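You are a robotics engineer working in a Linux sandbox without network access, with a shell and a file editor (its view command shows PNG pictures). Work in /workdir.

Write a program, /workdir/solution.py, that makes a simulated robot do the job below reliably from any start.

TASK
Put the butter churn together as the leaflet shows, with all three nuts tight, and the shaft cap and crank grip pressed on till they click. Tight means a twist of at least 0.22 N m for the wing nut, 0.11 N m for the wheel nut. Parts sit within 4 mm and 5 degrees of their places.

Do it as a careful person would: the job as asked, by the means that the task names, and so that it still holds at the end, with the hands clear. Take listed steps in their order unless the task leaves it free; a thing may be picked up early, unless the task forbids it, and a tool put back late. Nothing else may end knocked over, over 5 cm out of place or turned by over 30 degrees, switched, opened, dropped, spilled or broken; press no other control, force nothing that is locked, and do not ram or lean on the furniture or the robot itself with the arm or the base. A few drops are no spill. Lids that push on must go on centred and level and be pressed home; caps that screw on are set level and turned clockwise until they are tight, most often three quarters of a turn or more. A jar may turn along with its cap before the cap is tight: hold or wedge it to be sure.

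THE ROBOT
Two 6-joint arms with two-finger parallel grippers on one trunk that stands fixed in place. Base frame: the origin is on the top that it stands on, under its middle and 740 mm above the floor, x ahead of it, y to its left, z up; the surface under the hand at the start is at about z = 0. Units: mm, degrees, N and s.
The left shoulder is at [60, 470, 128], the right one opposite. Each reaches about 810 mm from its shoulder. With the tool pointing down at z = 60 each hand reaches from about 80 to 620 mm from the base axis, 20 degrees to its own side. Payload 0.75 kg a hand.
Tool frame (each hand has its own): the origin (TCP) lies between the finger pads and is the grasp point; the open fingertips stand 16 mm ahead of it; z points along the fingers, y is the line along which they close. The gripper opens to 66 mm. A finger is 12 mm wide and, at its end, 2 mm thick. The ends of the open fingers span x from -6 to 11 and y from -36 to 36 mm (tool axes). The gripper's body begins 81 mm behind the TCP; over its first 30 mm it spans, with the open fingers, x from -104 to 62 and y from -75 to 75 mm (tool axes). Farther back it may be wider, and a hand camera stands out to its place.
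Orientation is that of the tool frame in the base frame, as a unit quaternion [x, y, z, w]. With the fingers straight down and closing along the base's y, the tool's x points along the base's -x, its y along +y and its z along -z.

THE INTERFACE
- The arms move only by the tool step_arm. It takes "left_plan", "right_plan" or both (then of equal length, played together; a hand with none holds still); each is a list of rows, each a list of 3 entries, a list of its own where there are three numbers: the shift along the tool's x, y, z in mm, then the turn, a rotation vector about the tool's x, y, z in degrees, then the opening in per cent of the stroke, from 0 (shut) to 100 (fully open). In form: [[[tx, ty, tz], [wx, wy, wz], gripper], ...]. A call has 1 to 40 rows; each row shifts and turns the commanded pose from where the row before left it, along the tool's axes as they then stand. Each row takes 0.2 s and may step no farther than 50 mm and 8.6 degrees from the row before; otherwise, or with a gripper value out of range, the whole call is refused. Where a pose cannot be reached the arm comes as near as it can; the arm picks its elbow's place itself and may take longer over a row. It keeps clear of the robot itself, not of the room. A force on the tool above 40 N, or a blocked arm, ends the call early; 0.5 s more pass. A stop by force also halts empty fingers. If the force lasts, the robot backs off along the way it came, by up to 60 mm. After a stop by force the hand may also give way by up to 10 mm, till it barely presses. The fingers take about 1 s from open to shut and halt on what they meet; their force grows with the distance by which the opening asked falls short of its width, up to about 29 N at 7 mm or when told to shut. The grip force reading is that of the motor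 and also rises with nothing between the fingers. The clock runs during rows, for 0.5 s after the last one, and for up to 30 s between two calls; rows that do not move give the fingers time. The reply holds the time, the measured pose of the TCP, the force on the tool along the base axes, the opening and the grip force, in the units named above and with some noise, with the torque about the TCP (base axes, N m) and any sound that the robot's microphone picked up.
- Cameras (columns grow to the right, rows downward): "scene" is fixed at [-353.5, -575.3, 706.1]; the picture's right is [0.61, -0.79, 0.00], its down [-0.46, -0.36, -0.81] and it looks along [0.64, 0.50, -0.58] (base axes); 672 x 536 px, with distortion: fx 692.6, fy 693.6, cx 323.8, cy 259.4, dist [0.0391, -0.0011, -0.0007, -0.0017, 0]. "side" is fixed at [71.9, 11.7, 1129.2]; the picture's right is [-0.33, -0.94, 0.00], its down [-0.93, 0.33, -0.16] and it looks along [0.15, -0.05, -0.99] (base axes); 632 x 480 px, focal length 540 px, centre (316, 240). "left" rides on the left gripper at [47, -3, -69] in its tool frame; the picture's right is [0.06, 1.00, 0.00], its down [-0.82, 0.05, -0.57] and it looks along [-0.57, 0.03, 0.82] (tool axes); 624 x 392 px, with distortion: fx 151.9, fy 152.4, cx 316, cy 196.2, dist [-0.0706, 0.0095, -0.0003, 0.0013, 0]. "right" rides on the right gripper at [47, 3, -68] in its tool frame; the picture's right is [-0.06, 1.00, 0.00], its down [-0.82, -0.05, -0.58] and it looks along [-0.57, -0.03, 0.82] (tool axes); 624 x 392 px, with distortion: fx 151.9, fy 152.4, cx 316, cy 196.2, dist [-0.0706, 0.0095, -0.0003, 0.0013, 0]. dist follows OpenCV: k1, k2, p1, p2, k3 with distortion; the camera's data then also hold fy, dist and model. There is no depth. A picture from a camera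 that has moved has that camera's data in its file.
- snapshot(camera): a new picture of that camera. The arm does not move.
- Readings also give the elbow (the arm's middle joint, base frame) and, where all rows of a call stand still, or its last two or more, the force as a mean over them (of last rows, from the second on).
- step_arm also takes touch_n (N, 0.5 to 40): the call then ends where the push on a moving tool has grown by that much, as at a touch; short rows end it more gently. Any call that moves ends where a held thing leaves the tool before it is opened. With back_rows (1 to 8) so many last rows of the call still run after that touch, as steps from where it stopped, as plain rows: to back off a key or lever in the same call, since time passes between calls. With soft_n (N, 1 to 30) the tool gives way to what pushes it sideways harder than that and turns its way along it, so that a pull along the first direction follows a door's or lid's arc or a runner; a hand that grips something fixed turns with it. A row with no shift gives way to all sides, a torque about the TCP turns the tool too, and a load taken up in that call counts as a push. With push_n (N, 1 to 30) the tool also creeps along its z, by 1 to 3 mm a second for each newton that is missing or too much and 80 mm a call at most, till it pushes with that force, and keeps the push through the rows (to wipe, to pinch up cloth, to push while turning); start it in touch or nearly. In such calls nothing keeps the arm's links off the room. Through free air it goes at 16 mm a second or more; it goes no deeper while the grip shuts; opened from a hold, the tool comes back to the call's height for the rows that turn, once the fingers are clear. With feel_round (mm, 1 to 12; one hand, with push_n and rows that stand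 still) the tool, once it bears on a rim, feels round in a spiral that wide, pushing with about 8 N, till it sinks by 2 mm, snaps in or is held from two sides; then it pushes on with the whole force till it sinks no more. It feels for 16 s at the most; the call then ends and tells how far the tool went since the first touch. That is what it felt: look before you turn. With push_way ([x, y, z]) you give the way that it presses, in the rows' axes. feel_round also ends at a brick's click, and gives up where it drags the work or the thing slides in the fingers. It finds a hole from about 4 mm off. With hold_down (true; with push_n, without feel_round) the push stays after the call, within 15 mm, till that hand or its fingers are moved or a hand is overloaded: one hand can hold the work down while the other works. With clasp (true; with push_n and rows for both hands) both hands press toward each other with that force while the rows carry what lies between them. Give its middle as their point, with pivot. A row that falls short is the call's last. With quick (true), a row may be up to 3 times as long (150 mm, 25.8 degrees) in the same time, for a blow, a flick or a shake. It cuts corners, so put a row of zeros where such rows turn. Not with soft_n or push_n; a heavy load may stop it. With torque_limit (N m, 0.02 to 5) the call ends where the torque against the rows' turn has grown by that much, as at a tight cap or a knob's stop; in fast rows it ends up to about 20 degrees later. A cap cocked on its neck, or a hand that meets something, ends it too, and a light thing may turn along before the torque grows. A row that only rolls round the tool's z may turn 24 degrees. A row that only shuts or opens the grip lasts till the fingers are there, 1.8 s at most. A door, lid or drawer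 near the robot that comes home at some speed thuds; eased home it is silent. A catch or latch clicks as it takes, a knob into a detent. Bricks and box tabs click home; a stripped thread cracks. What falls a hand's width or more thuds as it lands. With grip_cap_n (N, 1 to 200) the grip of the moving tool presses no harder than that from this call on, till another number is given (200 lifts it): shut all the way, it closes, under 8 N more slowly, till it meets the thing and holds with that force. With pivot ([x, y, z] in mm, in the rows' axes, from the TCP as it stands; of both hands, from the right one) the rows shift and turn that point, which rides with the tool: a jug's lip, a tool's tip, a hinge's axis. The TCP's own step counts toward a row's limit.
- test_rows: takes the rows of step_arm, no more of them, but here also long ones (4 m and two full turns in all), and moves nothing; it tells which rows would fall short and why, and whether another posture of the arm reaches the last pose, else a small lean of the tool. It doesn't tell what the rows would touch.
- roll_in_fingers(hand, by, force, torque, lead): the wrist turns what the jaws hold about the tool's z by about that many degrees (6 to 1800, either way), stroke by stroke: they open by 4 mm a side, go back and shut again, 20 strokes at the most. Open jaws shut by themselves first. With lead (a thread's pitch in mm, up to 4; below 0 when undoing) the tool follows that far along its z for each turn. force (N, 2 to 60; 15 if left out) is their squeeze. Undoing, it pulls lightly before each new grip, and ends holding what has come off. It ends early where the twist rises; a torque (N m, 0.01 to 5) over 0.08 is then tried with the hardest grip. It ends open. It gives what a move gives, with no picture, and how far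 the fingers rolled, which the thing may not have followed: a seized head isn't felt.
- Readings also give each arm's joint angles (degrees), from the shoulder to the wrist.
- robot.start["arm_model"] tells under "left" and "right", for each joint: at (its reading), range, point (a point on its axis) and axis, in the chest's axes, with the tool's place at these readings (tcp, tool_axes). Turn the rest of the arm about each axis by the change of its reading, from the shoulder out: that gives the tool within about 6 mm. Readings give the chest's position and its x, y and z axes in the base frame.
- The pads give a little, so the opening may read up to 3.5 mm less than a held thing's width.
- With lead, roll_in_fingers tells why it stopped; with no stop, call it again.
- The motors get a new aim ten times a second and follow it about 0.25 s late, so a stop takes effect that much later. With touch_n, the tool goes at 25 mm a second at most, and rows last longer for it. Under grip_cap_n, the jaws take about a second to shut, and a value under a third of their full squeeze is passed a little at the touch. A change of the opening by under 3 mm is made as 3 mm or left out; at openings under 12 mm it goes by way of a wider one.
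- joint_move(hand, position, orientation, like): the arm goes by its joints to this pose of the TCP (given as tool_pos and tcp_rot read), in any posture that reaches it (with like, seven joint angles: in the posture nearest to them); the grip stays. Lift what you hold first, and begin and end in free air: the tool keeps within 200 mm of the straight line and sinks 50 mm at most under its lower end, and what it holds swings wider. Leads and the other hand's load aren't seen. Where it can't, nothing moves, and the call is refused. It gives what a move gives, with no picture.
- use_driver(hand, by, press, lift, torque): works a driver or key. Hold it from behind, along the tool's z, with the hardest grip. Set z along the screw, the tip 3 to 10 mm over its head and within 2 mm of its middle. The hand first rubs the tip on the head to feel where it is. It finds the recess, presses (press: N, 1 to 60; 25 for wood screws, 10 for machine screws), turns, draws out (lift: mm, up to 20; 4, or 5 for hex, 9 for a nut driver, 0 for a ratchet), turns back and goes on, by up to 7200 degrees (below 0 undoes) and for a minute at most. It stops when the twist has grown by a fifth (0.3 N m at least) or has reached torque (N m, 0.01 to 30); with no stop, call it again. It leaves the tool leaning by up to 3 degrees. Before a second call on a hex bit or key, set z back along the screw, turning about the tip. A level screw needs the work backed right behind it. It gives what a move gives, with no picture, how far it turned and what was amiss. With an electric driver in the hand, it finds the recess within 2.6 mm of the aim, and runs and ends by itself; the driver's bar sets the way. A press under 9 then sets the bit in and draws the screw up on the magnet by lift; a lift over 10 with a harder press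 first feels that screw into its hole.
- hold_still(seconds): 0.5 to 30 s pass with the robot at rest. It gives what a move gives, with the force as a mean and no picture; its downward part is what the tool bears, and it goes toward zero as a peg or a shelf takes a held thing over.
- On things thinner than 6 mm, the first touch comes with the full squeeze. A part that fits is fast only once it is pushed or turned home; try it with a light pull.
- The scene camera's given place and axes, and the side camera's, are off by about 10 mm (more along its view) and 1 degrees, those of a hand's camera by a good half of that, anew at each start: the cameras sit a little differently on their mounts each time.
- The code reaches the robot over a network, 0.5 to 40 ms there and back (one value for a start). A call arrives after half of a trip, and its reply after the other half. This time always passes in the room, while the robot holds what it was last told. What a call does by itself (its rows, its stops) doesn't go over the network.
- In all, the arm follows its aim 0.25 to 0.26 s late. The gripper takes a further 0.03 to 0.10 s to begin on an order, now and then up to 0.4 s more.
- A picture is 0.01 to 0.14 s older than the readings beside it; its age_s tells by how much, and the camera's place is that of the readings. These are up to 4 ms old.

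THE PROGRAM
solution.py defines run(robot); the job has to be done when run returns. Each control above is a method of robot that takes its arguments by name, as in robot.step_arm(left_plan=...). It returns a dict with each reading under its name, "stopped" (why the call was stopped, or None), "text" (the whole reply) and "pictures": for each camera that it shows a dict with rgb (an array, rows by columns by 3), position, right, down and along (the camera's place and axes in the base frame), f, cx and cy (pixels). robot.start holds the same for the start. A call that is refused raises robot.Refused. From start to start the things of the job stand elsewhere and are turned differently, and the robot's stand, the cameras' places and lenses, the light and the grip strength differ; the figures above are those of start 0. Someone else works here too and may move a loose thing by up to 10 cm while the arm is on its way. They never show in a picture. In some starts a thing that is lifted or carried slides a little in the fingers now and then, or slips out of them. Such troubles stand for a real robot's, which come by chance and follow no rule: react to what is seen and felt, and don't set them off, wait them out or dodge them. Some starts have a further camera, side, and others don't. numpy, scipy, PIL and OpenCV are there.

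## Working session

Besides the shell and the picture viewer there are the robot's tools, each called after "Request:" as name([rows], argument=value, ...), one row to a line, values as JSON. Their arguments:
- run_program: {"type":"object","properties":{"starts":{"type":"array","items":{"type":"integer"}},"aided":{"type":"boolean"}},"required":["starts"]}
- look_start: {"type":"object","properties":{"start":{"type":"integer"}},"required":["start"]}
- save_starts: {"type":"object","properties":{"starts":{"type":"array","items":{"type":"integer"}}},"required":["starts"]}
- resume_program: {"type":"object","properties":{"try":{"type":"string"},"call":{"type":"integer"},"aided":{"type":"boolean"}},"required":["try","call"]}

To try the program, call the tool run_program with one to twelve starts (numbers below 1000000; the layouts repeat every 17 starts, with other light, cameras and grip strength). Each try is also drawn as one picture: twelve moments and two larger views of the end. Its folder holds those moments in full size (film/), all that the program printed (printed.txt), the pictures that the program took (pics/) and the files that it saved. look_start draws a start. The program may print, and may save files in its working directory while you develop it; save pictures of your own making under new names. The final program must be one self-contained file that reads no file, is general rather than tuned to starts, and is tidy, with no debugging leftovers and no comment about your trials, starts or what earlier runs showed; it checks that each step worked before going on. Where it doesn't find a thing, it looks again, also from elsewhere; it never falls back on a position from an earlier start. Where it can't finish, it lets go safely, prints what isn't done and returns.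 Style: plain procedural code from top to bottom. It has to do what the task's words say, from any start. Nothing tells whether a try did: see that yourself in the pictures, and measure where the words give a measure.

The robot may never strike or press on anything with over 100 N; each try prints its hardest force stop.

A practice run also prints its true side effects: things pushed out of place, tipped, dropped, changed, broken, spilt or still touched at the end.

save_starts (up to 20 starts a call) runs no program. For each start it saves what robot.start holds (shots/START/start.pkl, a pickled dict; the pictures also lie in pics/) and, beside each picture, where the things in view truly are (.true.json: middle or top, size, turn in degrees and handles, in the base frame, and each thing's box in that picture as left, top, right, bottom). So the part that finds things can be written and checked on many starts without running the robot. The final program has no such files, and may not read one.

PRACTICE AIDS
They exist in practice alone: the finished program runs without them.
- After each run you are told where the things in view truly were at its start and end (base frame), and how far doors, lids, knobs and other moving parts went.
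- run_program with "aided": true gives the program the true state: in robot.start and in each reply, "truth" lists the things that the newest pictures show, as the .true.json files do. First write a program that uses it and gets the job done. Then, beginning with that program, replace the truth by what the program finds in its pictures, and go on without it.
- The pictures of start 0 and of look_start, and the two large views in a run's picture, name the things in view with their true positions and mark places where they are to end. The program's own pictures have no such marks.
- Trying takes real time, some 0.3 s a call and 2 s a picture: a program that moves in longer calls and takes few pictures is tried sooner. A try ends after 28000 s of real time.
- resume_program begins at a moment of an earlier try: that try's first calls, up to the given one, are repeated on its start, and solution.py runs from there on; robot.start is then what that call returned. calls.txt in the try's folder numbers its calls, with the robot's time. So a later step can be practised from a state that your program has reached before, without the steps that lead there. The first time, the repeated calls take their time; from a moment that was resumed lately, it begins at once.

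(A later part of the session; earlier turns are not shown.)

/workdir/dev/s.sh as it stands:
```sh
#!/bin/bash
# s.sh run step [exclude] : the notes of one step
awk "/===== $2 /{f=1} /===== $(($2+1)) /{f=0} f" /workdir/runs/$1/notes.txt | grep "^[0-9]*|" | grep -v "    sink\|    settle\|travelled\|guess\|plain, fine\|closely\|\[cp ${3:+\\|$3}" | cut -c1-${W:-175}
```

```bash
cd /workdir; ls runs | tail -20; wc -l src/*.py; W=220 dev/s.sh 057_start160 17
```

```text
055_start149
055_start150
055_start151
056_start142
056_start143
056_start145
056_start150
056_start151
057_start152
057_start153
057_start154
057_start156
057_start157
057_start158
057_start159
057_start160
057_start161
057_start162
057_start163
057_start164
   222 src/a_core.py
   107 src/b_calib.py
   319 src/c_motion.py
   173 src/d_shapes.py
   181 src/e_fit.py
   168 src/f_hands.py
   419 src/g_handle.py
   251 src/h_seat.py
   171 src/i_screw.py
   114 src/j_survey.py
   330 src/k_find.py
   140 src/l_base.py
   227 src/m_steps.py
    27 src/z_main.py
  2849 total
1669|373 ===== 17 the grip clock 3069 cpu 206
1674|375 examine grip 2 [162.27 -45.94   7.5 ] [-0.38  0.92  0.07] 112.36 0.76 <at(152,-25) z-2.0 y-67.0 t86>
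1674|375 shift grip right -30 0 [162.27 -45.94   7.5 ] -> [180. -40.   0.] [0. 0. 1.]
1677|376 hover grip right -30 0.91
1690|377 at grasp [ 1.06 -0.14  0.21] 0.92
1691|377 shut 19.2 20.6
1692|378 hold grip [-0.54  1.13 -0.3 ] [-0.21 -0.01  0.36] 0.89
1694|379 in place grip 0.94 59 <rel(-83,222) z21.0 y-39.0 t87>
1696|380 in place grip 0.90 59 <rel(-104,202) z27.0 y2.0 t1>
1702|380 set down [ 0.02 -2.1   0.4 ] [ 0.4 -0.9 11.2]
1706|381 rests [181.99 -41.4    0.  ] 0.97 <at(181,-42) z0.0 y2.0 t0>
1711|383 examine grip 2 [181.39 -40.48   0.  ] [0. 0. 1.] 180.0 0.95 <at(181,-42) z0.0 y2.0 t0>
1715|384 hover grip left 0 0.69
1723|385 at grasp [ 0.09 -0.52 -0.48] 0.69
1724|385 shut 19.2 20.6
1725|386 hold grip [0.17 0.63 0.  ] [-0.36  0.04 -0.  ] 0.62
1727|387 in place grip 0.86 62 <rel(-103,200) z23.0 y2.0 t2>
1731|388 in place grip 0.71 62 <rel(-28,-59) z186.0 y32.0 t1>
1732|388 gauge [0.49 0.97 0.  ] miss [ 0.33 -0.28  0.22] <rel(-28,-59) z186.0 y32.0 t1>
1735|388 entered [ 1.35  0.89 -1.2 ] [ 6.3 -7.8  8.3]
1740|389 in place grip 0.58 62 <rel(-28,-58) z186.0 y32.0 t1>
1743|389 gauge [0.44 1.42 0.  ] miss [-0.31  0.45  0.73] <rel(-28,-58) z186.0 y32.0 t1>
1747|389 felt stopped in row 3 (left hand): it sank and bears again, or is held from two sides; the commanded pose is now the measured one
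1747|389 entered [ 10.19  -5.59 -12.45] [ 2.8 -2.2  1.9]
1752|390 in place grip 0.05 62 <rel(-28,-57) z197.0 y37.0 t21>
1752|390   near, far 32.21 33.72 0.53 0.65 0.62
1752|390 hold grip [ 3.92 -0.53  0.33] [0.51 1.84 0.02] 0.53
1758|390 gauge [-0.4   0.02  0.  ] miss [-0.55 -1.65  0.74] <rel(-28,-57) z197.0 y37.0 t21>
1761|390 entered [-2.44 -2.02 -5.44] [ 8.8 -8.8  4.2]
1765|390 down [-2.33 -2.06 -4.73] [ 9.4 -9.6  4. ]
1767|390 HEARD heard: thud, thud
1777|390 press 0 [ 0.65 -2.92 11.  ] [ 2.6 -2.4  1.5] 1
1778|390 press 0 [ 0.65 -3.53  9.82] [ 3.9 -5.5  3. ] 1
1779|390 press 0 [ 0.25 -3.15  8.32] [0.8 0.1 1.9] 1
1780|390 press 0 [-0.35 -2.58  3.29] [-1.7  3.4 -0.3] 1
1781|390 press 0 [ 0.35 -3.3   0.79] [ 0.8 -1.4  3.2] 1
1789|393 churn lid 3 [0.49 0.22 0.  ] -0.25 0.49
1789|393 seated? grip home [4.97 4.11 0.07] 0.14 high [ 1.42 -3.81  6.15] 0.16 tilt 0.2 <at(415,-36) z-6.0 y8.0 t85>
1789|393 TROUBLE the grip does not sit in its place
1795|396 churn lid 3 [0.1  0.46 0.  ] -0.19 0.55
1795|396 seated? grip home [ 4.1   3.94 -0.25] 0.14 high [ 0.8  -3.01  4.87] 0.16 tilt 0.5 <at(415,-36) z-6.0 y8.0 t85>
1813|404 examine grip 2 [412.58 -11.21   7.5 ] [ 0.16 -0.98  0.07] -80.73 0.87 <at(415,-36) z-6.0 y8.0 t85>
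1813|404 shift grip right -30 0 [412.58 -11.21   7.5 ] -> [220. -60.   0.] [0. 0. 1.]
1816|405 hover grip right -30 0.88
1832|406 at grasp [-1.45  1.44 -0.95] 0.87
1833|406 shut 19.2 20.6
1834|407 hold grip [-0.56 -0.26 -0.29] [ 0.22 -0.02 -0.39] 0.87
1836|408 in place grip 0.93 57 <rel(-180,-23) z20.0 y9.0 t85>
1836|408 stations 105.84 [301.31 -84.04 105.84] [301.31 -84.04 105.84]
1840|409 in place grip 0.92 57 <rel(-136,169) z30.0 y-119.0 t1>
1846|409 set down [ 0.46 -1.07  0.55] [ 0.  -1.6 11.6]
1850|410 rests [221.75 -60.22   0.  ] 0.97 <at(220,-61) z0.0 y-119.0 t0>
1854|412 examine grip 2 [221.17 -59.67   0.  ] [0. 0. 1.] 180.0 0.94 <at(220,-61) z0.0 y-119.0 t0>
1858|413 hover grip left 0 0.71
1866|414 at grasp [-0.13 -0.15  0.26] 0.74
1867|414 shut 19.2 20.6
1868|415 hold grip [ 0.78 -0.1   0.04] [0.25 0.06 0.  ] 0.67
1870|416 in place grip 0.82 62 <rel(-135,169) z23.0 y-119.0 t1>
1874|417 in place grip 0.73 62 <rel(-26,-57) z186.0 y-59.0 t0>
1877|417 gauge [ 0.48 -0.67  0.  ] miss [0.09 0.02 1.1 ] <rel(-26,-57) z186.0 y-59.0 t0>
1881|417 entered [ 0.76 -1.28 -1.31] [ 7.8 -8.3  8.8]
1885|418 in place grip 0.82 62 <rel(-28,-58) z188.0 y-59.0 t1>
1887|418 gauge [ 0.6  -0.55  0.  ] miss [0.47 0.28 0.  ] <rel(-28,-58) z188.0 y-59.0 t1>
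1891|418 felt None
1891|418 entered [  0.72  -0.79 -11.42] [ 7.1 -5.3 11.2]
1894|418 down [0.67 0.1  0.89] [ 2.3 -2.6 10.8]
1906|418 press 0 [ 1.26 -2.78 13.4 ] [ 4.9 -3.3  2.2] 1
1907|418 press 0 [-0.34 -1.81 10.98] [-4.9  5.8 -3.7] 1
1908|418 press 0 [-0.24 -3.01  9.9 ] [-1.6  1.8  1.4] 1
1909|418 press 0 [-0.94 -2.76  3.88] [-3.   3.9 -1.4] 1
1910|418 press 0 [ 0.06 -3.78  0.99] [-0.8  2.   1.2] 1
1918|421 churn lid 3 [-0.25 -1.14  0.  ] 0.64 0.41
1918|421 seated? grip home [-3.67 -4.1  -0.04] 0.10 high [ 0.88 -3.65  5.67] 0.13 tilt 0.5 <rel(-45,-8) z132.0 y-69.0 t86>
1918|421 TROUBLE the grip does not sit in its place
1924|424 churn lid 3 [0.42 1.06 0.  ] -0.58 0.40
1924|424 seated? grip home [4.31 3.09 0.14] 0.10 high [0.32 4.19 4.64] 0.16 tilt 3.2 <rel(-45,-8) z132.0 y-69.0 t86>
2007|462 examine grip 2 [314.05 680.23   7.5 ] [-0.98  0.16  0.07] 170.76 0.24 <rel(-45,-8) z132.0 y-69.0 t86>
2024|470 examine grip 2 [488.32 688.03   0.  ] [0. 0. 1.] 178.35 0.18 <rel(-45,-8) z132.0 y-69.0 t86>
2040|478 examine grip 2 [566.48 689.73   7.5 ] [-0.98 -0.21  0.07] -167.86 0.15 <rel(-45,-8) z132.0 y-69.0 t86>
2040|478 TROUBLE the grip cannot be made out
2047|481 churn lid 3 [ 0.02 -0.26  0.  ] -0.05 0.39
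2049|482 pin 1 [0.05 0.05 0.22]
2049|482 wheel -35.29 0.39 <rel(1,-49) z151.0 y-35.0 t0>
2065|490 examine grip 2 [-56.14 566.39   7.5 ] [0.07 1.   0.07] 86.21 0.16 <rel(-45,-8) z132.0 y-69.0 t86>
2083|498 examine grip 2 [-53.51 639.67   0.  ] [0. 0. 1.] -90.72 0.14 <rel(-45,-8) z132.0 y-69.0 t86>
2101|506 examine grip 2 [ 47.71 677.8    7.5 ] [-0.07  1.    0.07] 93.9 0.26 <rel(-45,-8) z132.0 y-69.0 t86>
2101|506 TROUBLE the grip cannot be made out
2107|509 churn lid 3 [-0.18  0.18  0.  ] -0.23 0.41
2109|510 pin 0 [0.06 0.08 0.3 ]
2109|510 wheel -35.26 0.49 <rel(1,-49) z151.0 y-35.0 t0>
2123|516 ASTRAY [-4.76 -0.08 -0.39  0.04 -0.07 -0.49] [146.27 -20.28  54.4    0.6   56.92  -8.46] clock: 3966.6 left_tool_pos: [-97.1, 592.8, 64.0] left_tcp_rot: [0.966, -0.258, 0.002, 0.006] left_contact_force: [0.3, 0.
2127|518 examine grip 2 [-41.98 638.71   0.  ] [0. 0. 1.] -90.65 0.13 <rel(-45,-8) z132.0 y-69.0 t86>
2144|526 examine grip 2 [-284.3   436.12    7.5 ] [-1.   -0.01  0.07] -179.69 0.15 <rel(-45,-8) z132.0 y-69.0 t86>
2162|534 examine grip 2 [-315.87  435.14    0.  ] [0. 0. 1.] 0.0 0.04 <rel(-45,-8) z132.0 y-69.0 t86>
2162|534 TROUBLE the grip cannot be made out
2169|537 churn lid 3 [-0.09 -0.79  0.  ] 0.96 0.44
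2172|538 pin 0 [0.04 0.06 0.16]
2172|538 wheel -35.1 0.32 <rel(1,-49) z151.0 y-35.0 t0>
2188|546 examine grip 2 [-313.18  426.29    0.  ] [0. 0. 1.] 0.0 0.02 <rel(-45,-8) z132.0 y-69.0 t86>
2206|554 examine grip 2 [-284.08  434.12    7.5 ] [-1.    0.    0.07] 179.95 0.14 <rel(-45,-8) z132.0 y-69.0 t86>
2224|562 examine grip 2 [-279.62  422.99    7.5 ] [-1.    0.01  0.07] 179.34 0.17 <rel(-45,-8) z132.0 y-69.0 t86>
2224|562 TROUBLE the grip cannot be made out
2231|565 churn lid 3 [0.11 0.47 0.  ] 0.19 0.43
2233|566 pin 0 [0.05 0.07 0.21]
2233|566 wheel -35.59 0.34 <rel(1,-49) z151.0 y-35.0 t0>
2250|573 ASTRAY [-22.18   0.04   0.18   0.14  -0.47  -2.57] [162.64 -34.39  56.6    0.72  68.88  24.15] clock: 4267.9 left_tool_pos: [-60.6, 566.2, 95.1] left_tcp_rot: [0.86, -0.511, 0.006, 0.008] left_contact_force: [-0
2252|574 examine grip 2 [-119.87  424.32    7.5 ] [-0.69 -0.72  0.07] -134.09 0.39 <rel(-45,-8) z132.0 y-69.0 t86>
2270|582 examine grip 2 [-340.8   -91.27    0.  ] [0. 0. 1.] 0.0 0.18 <rel(-45,-8) z132.0 y-69.0 t86>
2288|588 ASTRAY [ 0.05 -0.2  -2.08 -0.14  0.88  4.13] [152.01 -25.17  55.75  -3.41  59.21  15.61] clock: 4378.3 left_tool_pos: [308.8, 470.3, 259.2] left_tcp_rot: [-0.025, 1.0, 0.006, -0.005] left_contact_force: [1.3, 0.
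2292|590 examine grip 2 [ -64.86 -350.97    0.  ] [0. 0. 1.] 93.71 0.28 <rel(-45,-8) z132.0 y-69.0 t86>
2292|590 TROUBLE the grip cannot be made out
2299|593 churn lid 3 [0.16 0.28 0.  ] -1.11 0.36
2301|594 pin 0 [0.04 0.04 0.21]
2301|594 wheel -35.29 0.49 <rel(1,-49) z151.0 y-35.0 t0>
2316|600 ASTRAY [ 5.55 -0.07 -0.54  0.3   0.08  0.87] [-164.77  -38.18   56.48   -3.55   71.27  -23.02] clock: 4442.6 left_tool_pos: [305.2, 469.5, 258.6] left_tcp_rot: [-0.03, 1.0, 0.009, -0.005] left_contact_force: [1.
2320|601 ASTRAY [-281.32  -13.63    0.8    -0.77   11.74  -28.9 ] [136.68 -24.18  55.12  -3.42  58.94   8.32] clock: 4445.3 left_tool_pos: [305.2, 469.5, 258.6] left_tcp_rot: [-0.03, 1.0, 0.009, -0.005] left_contact_forc
2322|602 examine grip 2 [-145.3  -394.73    7.5 ] [1.   0.04 0.07] 2.25 0.18 <rel(-45,-8) z132.0 y-69.0 t86>
2337|609 ASTRAY [11.5   2.49 -2.53 -0.   -0.67 36.8 ] [153.51 -25.89  53.02  -3.42  62.65  -4.89] clock: 4483.4 left_tool_pos: [305.1, 469.6, 258.9] left_tcp_rot: [-0.03, 0.999, 0.009, -0.005] left_contact_force: [0.4, -
2339|610 examine grip 2 [-112.8  -404.28    0.  ] [0. 0. 1.] 0.0 0.35 <rel(-45,-8) z132.0 y-69.0 t86>
2355|618 examine grip 2 [-122.11 -412.83    0.  ] [0. 0. 1.] 0.0 0.36 <rel(-45,-8) z132.0 y-69.0 t86>
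2355|618 TROUBLE the grip cannot be made out
2362|621 churn lid 3 [-0.03  0.19  0.  ] -0.0 0.35
2364|622 pin 0 [0.05 0.06 0.24]
2364|622 wheel -35.23 0.50 <rel(1,-49) z151.0 y-35.0 t0>
2382|630 examine grip 2 [ -71.4  -158.99    7.5 ] [ 0.12 -0.99  0.07] -82.97 0.26 <rel(-45,-8) z132.0 y-69.0 t86>
2399|638 examine grip 2 [ -52.09 -158.22    7.5 ] [-0.05 -1.    0.07] -92.94 0.30 <rel(-45,-8) z132.0 y-69.0 t86>
2419|646 examine grip 2 [-52.    28.86   7.5 ] [-0.31  0.95  0.07] 107.85 0.13 <rel(-45,-8) z132.0 y-69.0 t86>
2419|646 TROUBLE the grip cannot be made out
2425|649 churn lid 3 [-0.19  0.2   0.  ] -0.01 0.35
2427|650 pin 0 [0.06 0.06 0.22]
2427|650 wheel -35.37 0.47 <rel(1,-49) z151.0 y-35.0 t0>
2448|657 ASTRAY [ 4.03  0.36 -0.66 -1.36 -5.2  39.79] [-165.32  -15.25   46.84    0.93   59.52 -126.46] clock: 4759.1 left_tool_pos: [-179.0, 390.4, 78.2] left_tcp_rot: [0.604, 0.796, -0.03, -0.024] left_contact_force: [
2450|658 examine grip 2 [-240.54  361.5     0.  ] [0. 0. 1.] 0.0 0.02 <rel(-45,-8) z132.0 y-69.0 t86>
2465|665 ASTRAY [ 9.98  5.62  1.19 -0.01 -6.95 23.47] [-159.9   -36.45   53.82    0.96   73.73  -58.77] clock: 4795.1 left_tool_pos: [-83.4, 383.4, 93.5] left_tcp_rot: [0.843, 0.537, 0.008, 0.008] left_contact_force: [0.
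2466|665 REFUSED
2467|666 examine grip 2 [-119.06  423.35    7.5 ] [-0.68 -0.73  0.07] -132.69 0.44 <rel(-45,-8) z132.0 y-69.0 t86>
2467|666 shift grip left -30 0 [-119.06  423.35    7.5 ] -> [ 80. 220.   0.] [0. 0. 1.]
2469|666 ASTRAY [-2.27  6.35 -2.9   5.66 -2.18  8.51] [-151.07    5.24   34.52   -8.09   80.2   -17.48] clock: 4800.9 left_tool_pos: [-152.5, 372.6, 33.8] left_tcp_rot: [0.914, 0.304, 0.263, -0.06] left_contact_force: [4
2472|667 hover grip left -30 0.14
2472|667 TROUBLE the grip is not where it was
2479|670 churn lid 3 [ 0.13 -0.29  0.  ] 0.18 0.40
2481|671 pin 0 [0.06 0.07 0.26]
2481|671 wheel -35.35 0.41 <rel(1,-49) z151.0 y-35.0 t0>
2482|671 ASTRAY [ 0.18 -2.5  -3.04  0.01  5.62 -0.12] [-153.34  -19.86   50.76    1.02   60.19    5.11] clock: 4830.5 left_tool_pos: [-123.9, 373.3, 99.9] left_tcp_rot: [0.983, 0.186, 0.012, 0.005] left_contact_force: [-
2485|672 ASTRAY [ 3.15  1.16 -2.75 -0.05  1.34 35.95] [-161.41  -26.42   55.67    0.96   61.85  -92.93] clock: 4834.2 left_tool_pos: [-113.9, 397.6, 85.7] left_tcp_rot: [0.775, 0.631, 0.005, 0.009] left_contact_force: [-
2487|673 examine grip 2 [-117.13  421.42    7.5 ] [-0.71 -0.7   0.07] -135.1 0.44 <rel(-45,-8) z132.0 y-69.0 t86>
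2487|673 shift grip left -30 0 [-117.13  421.42    7.5 ] -> [ 80. 220.   0.] [0. 0. 1.]
2490|674 hover grip left -30 0.12
2490|674 TROUBLE the grip is not where it was
2496|677 churn lid 3 [ 0.25 -0.    0.  ] -0.33 0.37
2498|678 pin 0 [0.07 0.07 0.23]
2498|678 wheel -35.3 0.48 <rel(1,-49) z151.0 y-35.0 t0>
2501|679 ASTRAY [ 5.83  1.95 -0.5   0.11 -1.46 24.43] [-160.77  -27.46   56.37    0.96   62.19  -91.85] clock: 4869.4 left_tool_pos: [-101.1, 391.1, 73.0] left_tcp_rot: [0.695, 0.719, 0.006, 0.011] left_contact_force: [-
2503|680 examine grip 2 [-120.82  425.19    7.5 ] [-0.7  -0.71  0.07] -134.59 0.52 <rel(-45,-8) z132.0 y-69.0 t86>
2503|680 shift grip left -30 0 [-120.82  425.19    7.5 ] -> [ 80. 220.   0.] [0. 0. 1.]
2506|681 hover grip left -30 0.14
2506|681 TROUBLE the grip is not where it was
2506|681 Traceback (most recent call last):
```

```bash
cd /workdir; cat src/m_steps.py src/z_main.py
```

```text
# ---------------------------------------------------------------- the steps of the leaflet

ORDER = ("jar", "shaft", "paddle", "paddle", "seal", "lid", "wing nut", "wing nut", "cork", "pinion", "cap", "spacer",
         "wheel", "wheel nut", "grip")
URGES = {"cap": 2, "grip": 4, "wheel": 3, "wing nut": 9, "wheel nut": 9}
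PUSHES = {"cork": 22, "cap": 30, "grip": 30}


def follow_shaft(views):
    """Brings the shaft's lean and turn up to date. The lid holds it upright; a paddle shows its turn best."""
    shaft, lid, paddle = named("shaft"), named("lid"), named("paddle")
    if lid.fitted:
        shaft.p, yaw = at_height(lid.p, shaft.p[2]), bearing(shaft.axes[:, 0])
        _, axes, support = fit(views, world.shapes["shaft's top"], shaft.p, rot_z(yaw), [0.6, 0.6, 0, 0, 0, 40])
        turn = wrap(bearing(axes[:, 0]) - yaw, 90) * (support > 0.25)
        shaft.axes = rot_z(yaw + (turn if abs(turn) > 14 else 0.4 * turn))
    else:
        shaft.p, shaft.axes, support = fit(views, shaft.shape, shaft.p, shaft.axes,
                                           [0.7, 0.7, 0, 0.7, 0.7, 2 if paddle.fitted else 30], neighbours(shaft))
    note('shaft', shaft.p - named("base").p, shaft.axes[:, 2], bearing(shaft.axes[:, 0]), '%.2f' % support, seen('shaft'))


def move_churn(host, p, axes):
    """Takes all that is on the churn along to a new pose of its base or lid."""
    turn, pivot = axes @ host.axes.T, host.p
    for part in world.parts:
        if part.fitted or part.p[2] > 15 and norm((part.p - pivot)[:2]) < 100:
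            part.p, part.axes = p + turn @ (part.p - pivot), turn @ part.axes


def find_churn(host):
    """Looks for the churn from high above, in many places and turns round those that it had."""
    if not named("jar").fitted:
        return place_base()
    views = look_round(world.worker, at_height(host.p, 130), 220, (72, 60), (-50, 50))
    starts = [host.p + polar(22 * ring, a) for ring in range(4) for a in np.linspace(0, 360, 6 * ring + 1)[:max(6 * ring, 1)]]
    p, axes, support = max((fit(views, host.shape, start, rot_z(turn) @ host.axes, [8, 8, 0, 0, 0, 8])
                            for start in starts for turn in range(-44, 45, 22)), key=lambda fitted: fitted[2])
    note('find churn', p - host.p, rot_vector(axes @ host.axes.T)[2], support)
    if support > 0.25:
        move_churn(host, p, axes)


def look_at_churn(part):
    """Looks at the churn round a part's place and brings the poses of all fitted parts up to date; gives the views."""
    base, shaft, lid, pinion, wheel = (named(name) for name in ("base", "shaft", "lid", "pinion", "wheel"))
    arm = world.worker
    make_way(arm)
    if part.name == "jar":
        views = look_round(arm, base.p + 60 * UP, 200, (52, 65), (-45, 45))
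    else:
        target = at_height((base.p + seat_of(part).p) / 2, 160 if lid.fitted else 130)
        views = look_round(arm, target, 105 if lid.fitted else 120, (32, 45), (-70, 0, 70))
    host = lid if lid.fitted else base
    support, p, axes = 0, host.p, host.axes
    for spread in (3, 10):
        if support < 0.4:
            fitted = fit(views, host.shape, host.p, host.axes, [spread, spread, 0, 0, 0, 2 * spread], neighbours(host))
            p, axes, support = fitted if fitted[2] > support else (p, axes, support)
    note('churn', host.name, len(views), p - host.p, rot_vector(axes @ host.axes.T)[2], '%.2f' % support)
    if support < (0.22 if norm(p - host.p) < 2 else 0.3):
        find_churn(host)
        raise Trouble("the churn is not where it was")
    move_churn(host, p, axes)
    if shaft.fitted and norm((pinion.p - base.p)[:2]) > 30:
        follow_shaft(views)
    if pinion.fitted and not wheel.fitted:
        _, pinion.axes, support = fit(views, pinion.shape, pinion.p, pinion.axes, [0.7, 0.7, 0, 0, 0, 14], neighbours(pinion))
        note('pinion', bearing(pinion.axes[:, 0]), '%.2f' % support, seen('pinion'))
    if wheel.fitted and norm((named("grip").p - base.p)[:2]) > 90:
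        _, wheel.axes, support = fit(views, wheel.shape, wheel.p, wheel.axes, [0.7, 0.7, 0, 0, 0, 5], neighbours(wheel))
        find_pin(wheel, views + look_round(arm, wheel.p + 20 * UP, 100, (68, 78), (0,)))
        note('wheel', bearing(wheel.axes[:, 0]), '%.2f' % support, seen('wheel'))
    return views


def is_seated(part):
    """Looks at a part that was let go on the churn; tells whether it sits in its place, and keeps its pose if not."""
    let_go_at = part.p[2]
    views = look_at_churn(part)
    seat = seat_of(part)
    shape = world.shapes["wheel nut from afar"] if part.name == "wheel nut" else part.shape
    yaw, above = bearing(part.axes[:, 0]), max(let_go_at - seat.p[2], 6)
    turn = {"lid": 2, "wheel": 6, "paddle": 14, "pinion": 14, "shaft": 30, "wing nut": 45}.get(part.name, 0)
    others = neighbours(Record(p=seat.p, stands_for=part))
    aside = 3.5 if part.name == "grip" else 1.5
    home = fit(views, shape, seat.p, rot_z(yaw), [aside, aside, 0.7, 1, 1, turn], others)
    high = fit(views, shape, seat.p + (above / 2 + 2) * UP, rot_z(yaw),
               [aside + 0.5, aside + 0.5, above / 3, 4, 4, turn], others)
    part.p, part.axes, support = high if high[2] > home[2] + 0.04 else home
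    if part.name == "grip" and is_seen(part, support):  # pressing turns the wheel
        named("wheel").axes = rot_z(bearing(part.p - named("wheel").p))
        seat = seat_of(part)
    off, tilt = part.p - seat.p, np.arccos(min(part.axes[2, 2], 1)) / DEG
    note('seated?', part.name, 'home', home[0] - seat.p, '%.2f' % home[2], 'high', high[0] - seat.p, '%.2f' % high[2], 'tilt %.1f' % tilt, seen(part.name))
    part.found = is_seen(part, support - 0.14 * (part.name == "jar"))  # the base's ring looks like the jar's foot
    if not part.found:
        part.p, part.dropped = at_height(seat.p, let_go_at), True
        return False
    seated = norm(off[:2]) < 3.5 and off[2] < 2.2 and tilt < 4
    if seated:
        part.p = at_height(part.p, seat.p[2])
    if seated and part.name != "shaft":
        part.axes = rot_z(bearing(part.axes[:, 0]))
    if seated and part.name == "paddle":
        shaft = named("shaft")
        shaft.axes = rot_z(wrap(bearing(part.axes[:, 0]) - bearing(shaft.axes[:, 0]), 90)) @ shaft.axes
    return seated


def tighten(nut, arm=None):
    arm, world.churn_seen = arm or reach_for_nut(nut), False
    tight = screw(arm, nut, 360 * (nut.p[2] - nut.floor + 3) / THREADS[nut.name][0])
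    leave_nut(arm, nut)
    lid, p = named("lid"), nut.p
    move_churn(lid, lid.p + at_height(p - seat_of(nut).p, 0), lid.axes)
    nut.p = p
    if not tight:
        raise Trouble("the %s does not become tight" % nut.name)


def tighten_first_nut():
    if not world.churn_seen:
        look_at_churn(named("wing nut"))
    tighten(named("wing nut"))


def screw_on(arm, nut, seat):
    """Screws a nut down that is on its thread. The first wing nut stops short, so that it does not lever the lid up."""
    nut.p, nut.axes, nut.floor = at_height(nut.p, min(nut.p[2], seat.p[2] + 7)), rot_z(bearing(nut.axes[:, 0])), seat.p[2]
    arm = arm or reach_for_nut(nut)
    arm.held = None
    if nut.name == "wing nut" and nut.slot == 0:
        screw(arm, nut, 360 * max(nut.p[2] - nut.floor - 0.4, 0.5) / THREADS[nut.name][0])
        leave_nut(arm, nut)
    else:
        tighten(nut, arm)


def is_started(part, seat):
    """Whether a part is on its stud, axle or shaft, or in its hole, already."""
    return part.found and upright(part) and norm((part.p - seat.p)[:2]) < 4 and seat.p[2] - 3 < part.p[2] < seat.mouth[2] + 1


def fit_part(part):
    """One try at a step of the leaflet. A part that is half way on is urged on a few times, and then taken off again."""
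    arm = next((arm for arm in world.arms if arm.held is part), None)
    if not part.found and norm((part.p - named("base").p)[:2]) < 130 and part.p[2] > 15:
        is_seated(part)
    elif not (world.churn_seen or arm):
        look_at_churn(part)
    seat, world.churn_seen = seat_of(part), False
    if arm or not is_started(part, seat):
        arm, part.urged, part.clicks = arm or fetch(part, seat), 0, world.clicks
        if part.name in NUTS:
            catch_thread(arm, part, seat)
        else:
            put_on(arm, part, seat)
            let_go(arm)
    elif part.urged < URGES.get(part.name, 1) or part.name in ("cap", "grip") and world.clicks > part.clicks:
        part.urged += 1
    else:
        fetch(part, seat)
        raise Trouble("the %s has to be put on anew" % part.name)
    if part.name in NUTS:
        screw_on(arm, part, seat)
    elif part.name in PUSHES and world.clicks == part.clicks:
        part.p, part.axes = at_height(part.p, max(part.p[2], seat.p[2])), np.eye(3)
        press(part, PUSHES[part.name])
    elif part.name == "wheel" and not arm:
        rock_wheel(part)
    if not is_seated(part):
        raise Trouble("the %s does not sit in its place" % part.name)
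    if part.name in ("cap", "grip") and world.clicks == part.clicks:
        raise Trouble("the %s has not clicked" % part.name)
    part.fitted = world.churn_seen = True


def empty_hands():
    """Sets down what a hand still holds, but for the shaft, which cannot stand; lifts fingers that have shut on nothing."""
    for arm in world.arms:
        if arm.held and arm.held.name != "shaft":
            put_back(arm)
        elif arm.grip == 0 and not arm.held:
            follow(arm, raised(arm, arm.q, arm.p[2] + 40), 10)
            arm.grip = 20


def keep_trying(action, *arguments):
    """Does a step, and starts it again from where things are when something goes amiss."""
    lost = 0
    for world.setbacks in range(12):
        try:
            empty_hands()
            return action(*arguments)
        except (Trouble, world.robot.Refused) as trouble:
            note('TROUBLE', trouble)
            lost += isinstance(trouble, Missing)
            if world.setbacks == 11 or lost == 2:
                raise
            print("Trying again:", trouble)


def make_parts():
    world.shapes, world.worker, world.churn_seen, world.leaflet_balls = make_shapes(), None, False, np.zeros((0, 4))
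    world.parts = [Record(name=name, slot=slot, shape=world.shapes[name], p=np.zeros(3), axes=np.eye(3), found=False,
                          fitted=False, dropped=False, looked_at=[], missed=0, urged=0, clicks=0, in_holder=name == "shaft")
                   for name in list(COLOURS) + ["shaft"] for slot in range(max(ORDER.count(name), 1))]


def prepare():
    place_base()
    clear_round_churn()
    named("base").fitted = True


def steps():
    """The job as a list of what is to be done: its name, the function and its arguments."""
    todo = [("finding the parts", survey), ("placing the base", prepare)]
    for n, name in enumerate(ORDER):
        part = named(name, ORDER[:n].count(name))
        todo.append(("the " + name, fit_part, part))
        if name == "wing nut" and part.slot == 1:
            todo.append(("tightening the first wing nut", tighten_first_nut))
    return todo


def clear_hands():
    """Sets down whatever is still held, the shaft in its holder, and takes both hands away."""
    for arm in world.arms:
        try:
            if arm.held is named("shaft"):
                set_down(arm, named("holder").p + 20 * UP, rot_z(bearing(arm.held.axes[:, 0])))
            empty_hands()
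            park(arm)
        except (Trouble, world.robot.Refused) as trouble:
            print("The %s hand is not parked: %s" % (arm.name, trouble))


def run(robot):
    set_up(robot)
    make_parts()
    todo = steps()
    try:
        while todo:
            keep_trying(*todo[0][1:])
            del todo[0]
        print("The churn is put together.")
    except Exception as trouble:
        print("Giving up:", trouble)
        print("Not done:", ", ".join(name for name, *_ in todo))
    clear_hands()
```

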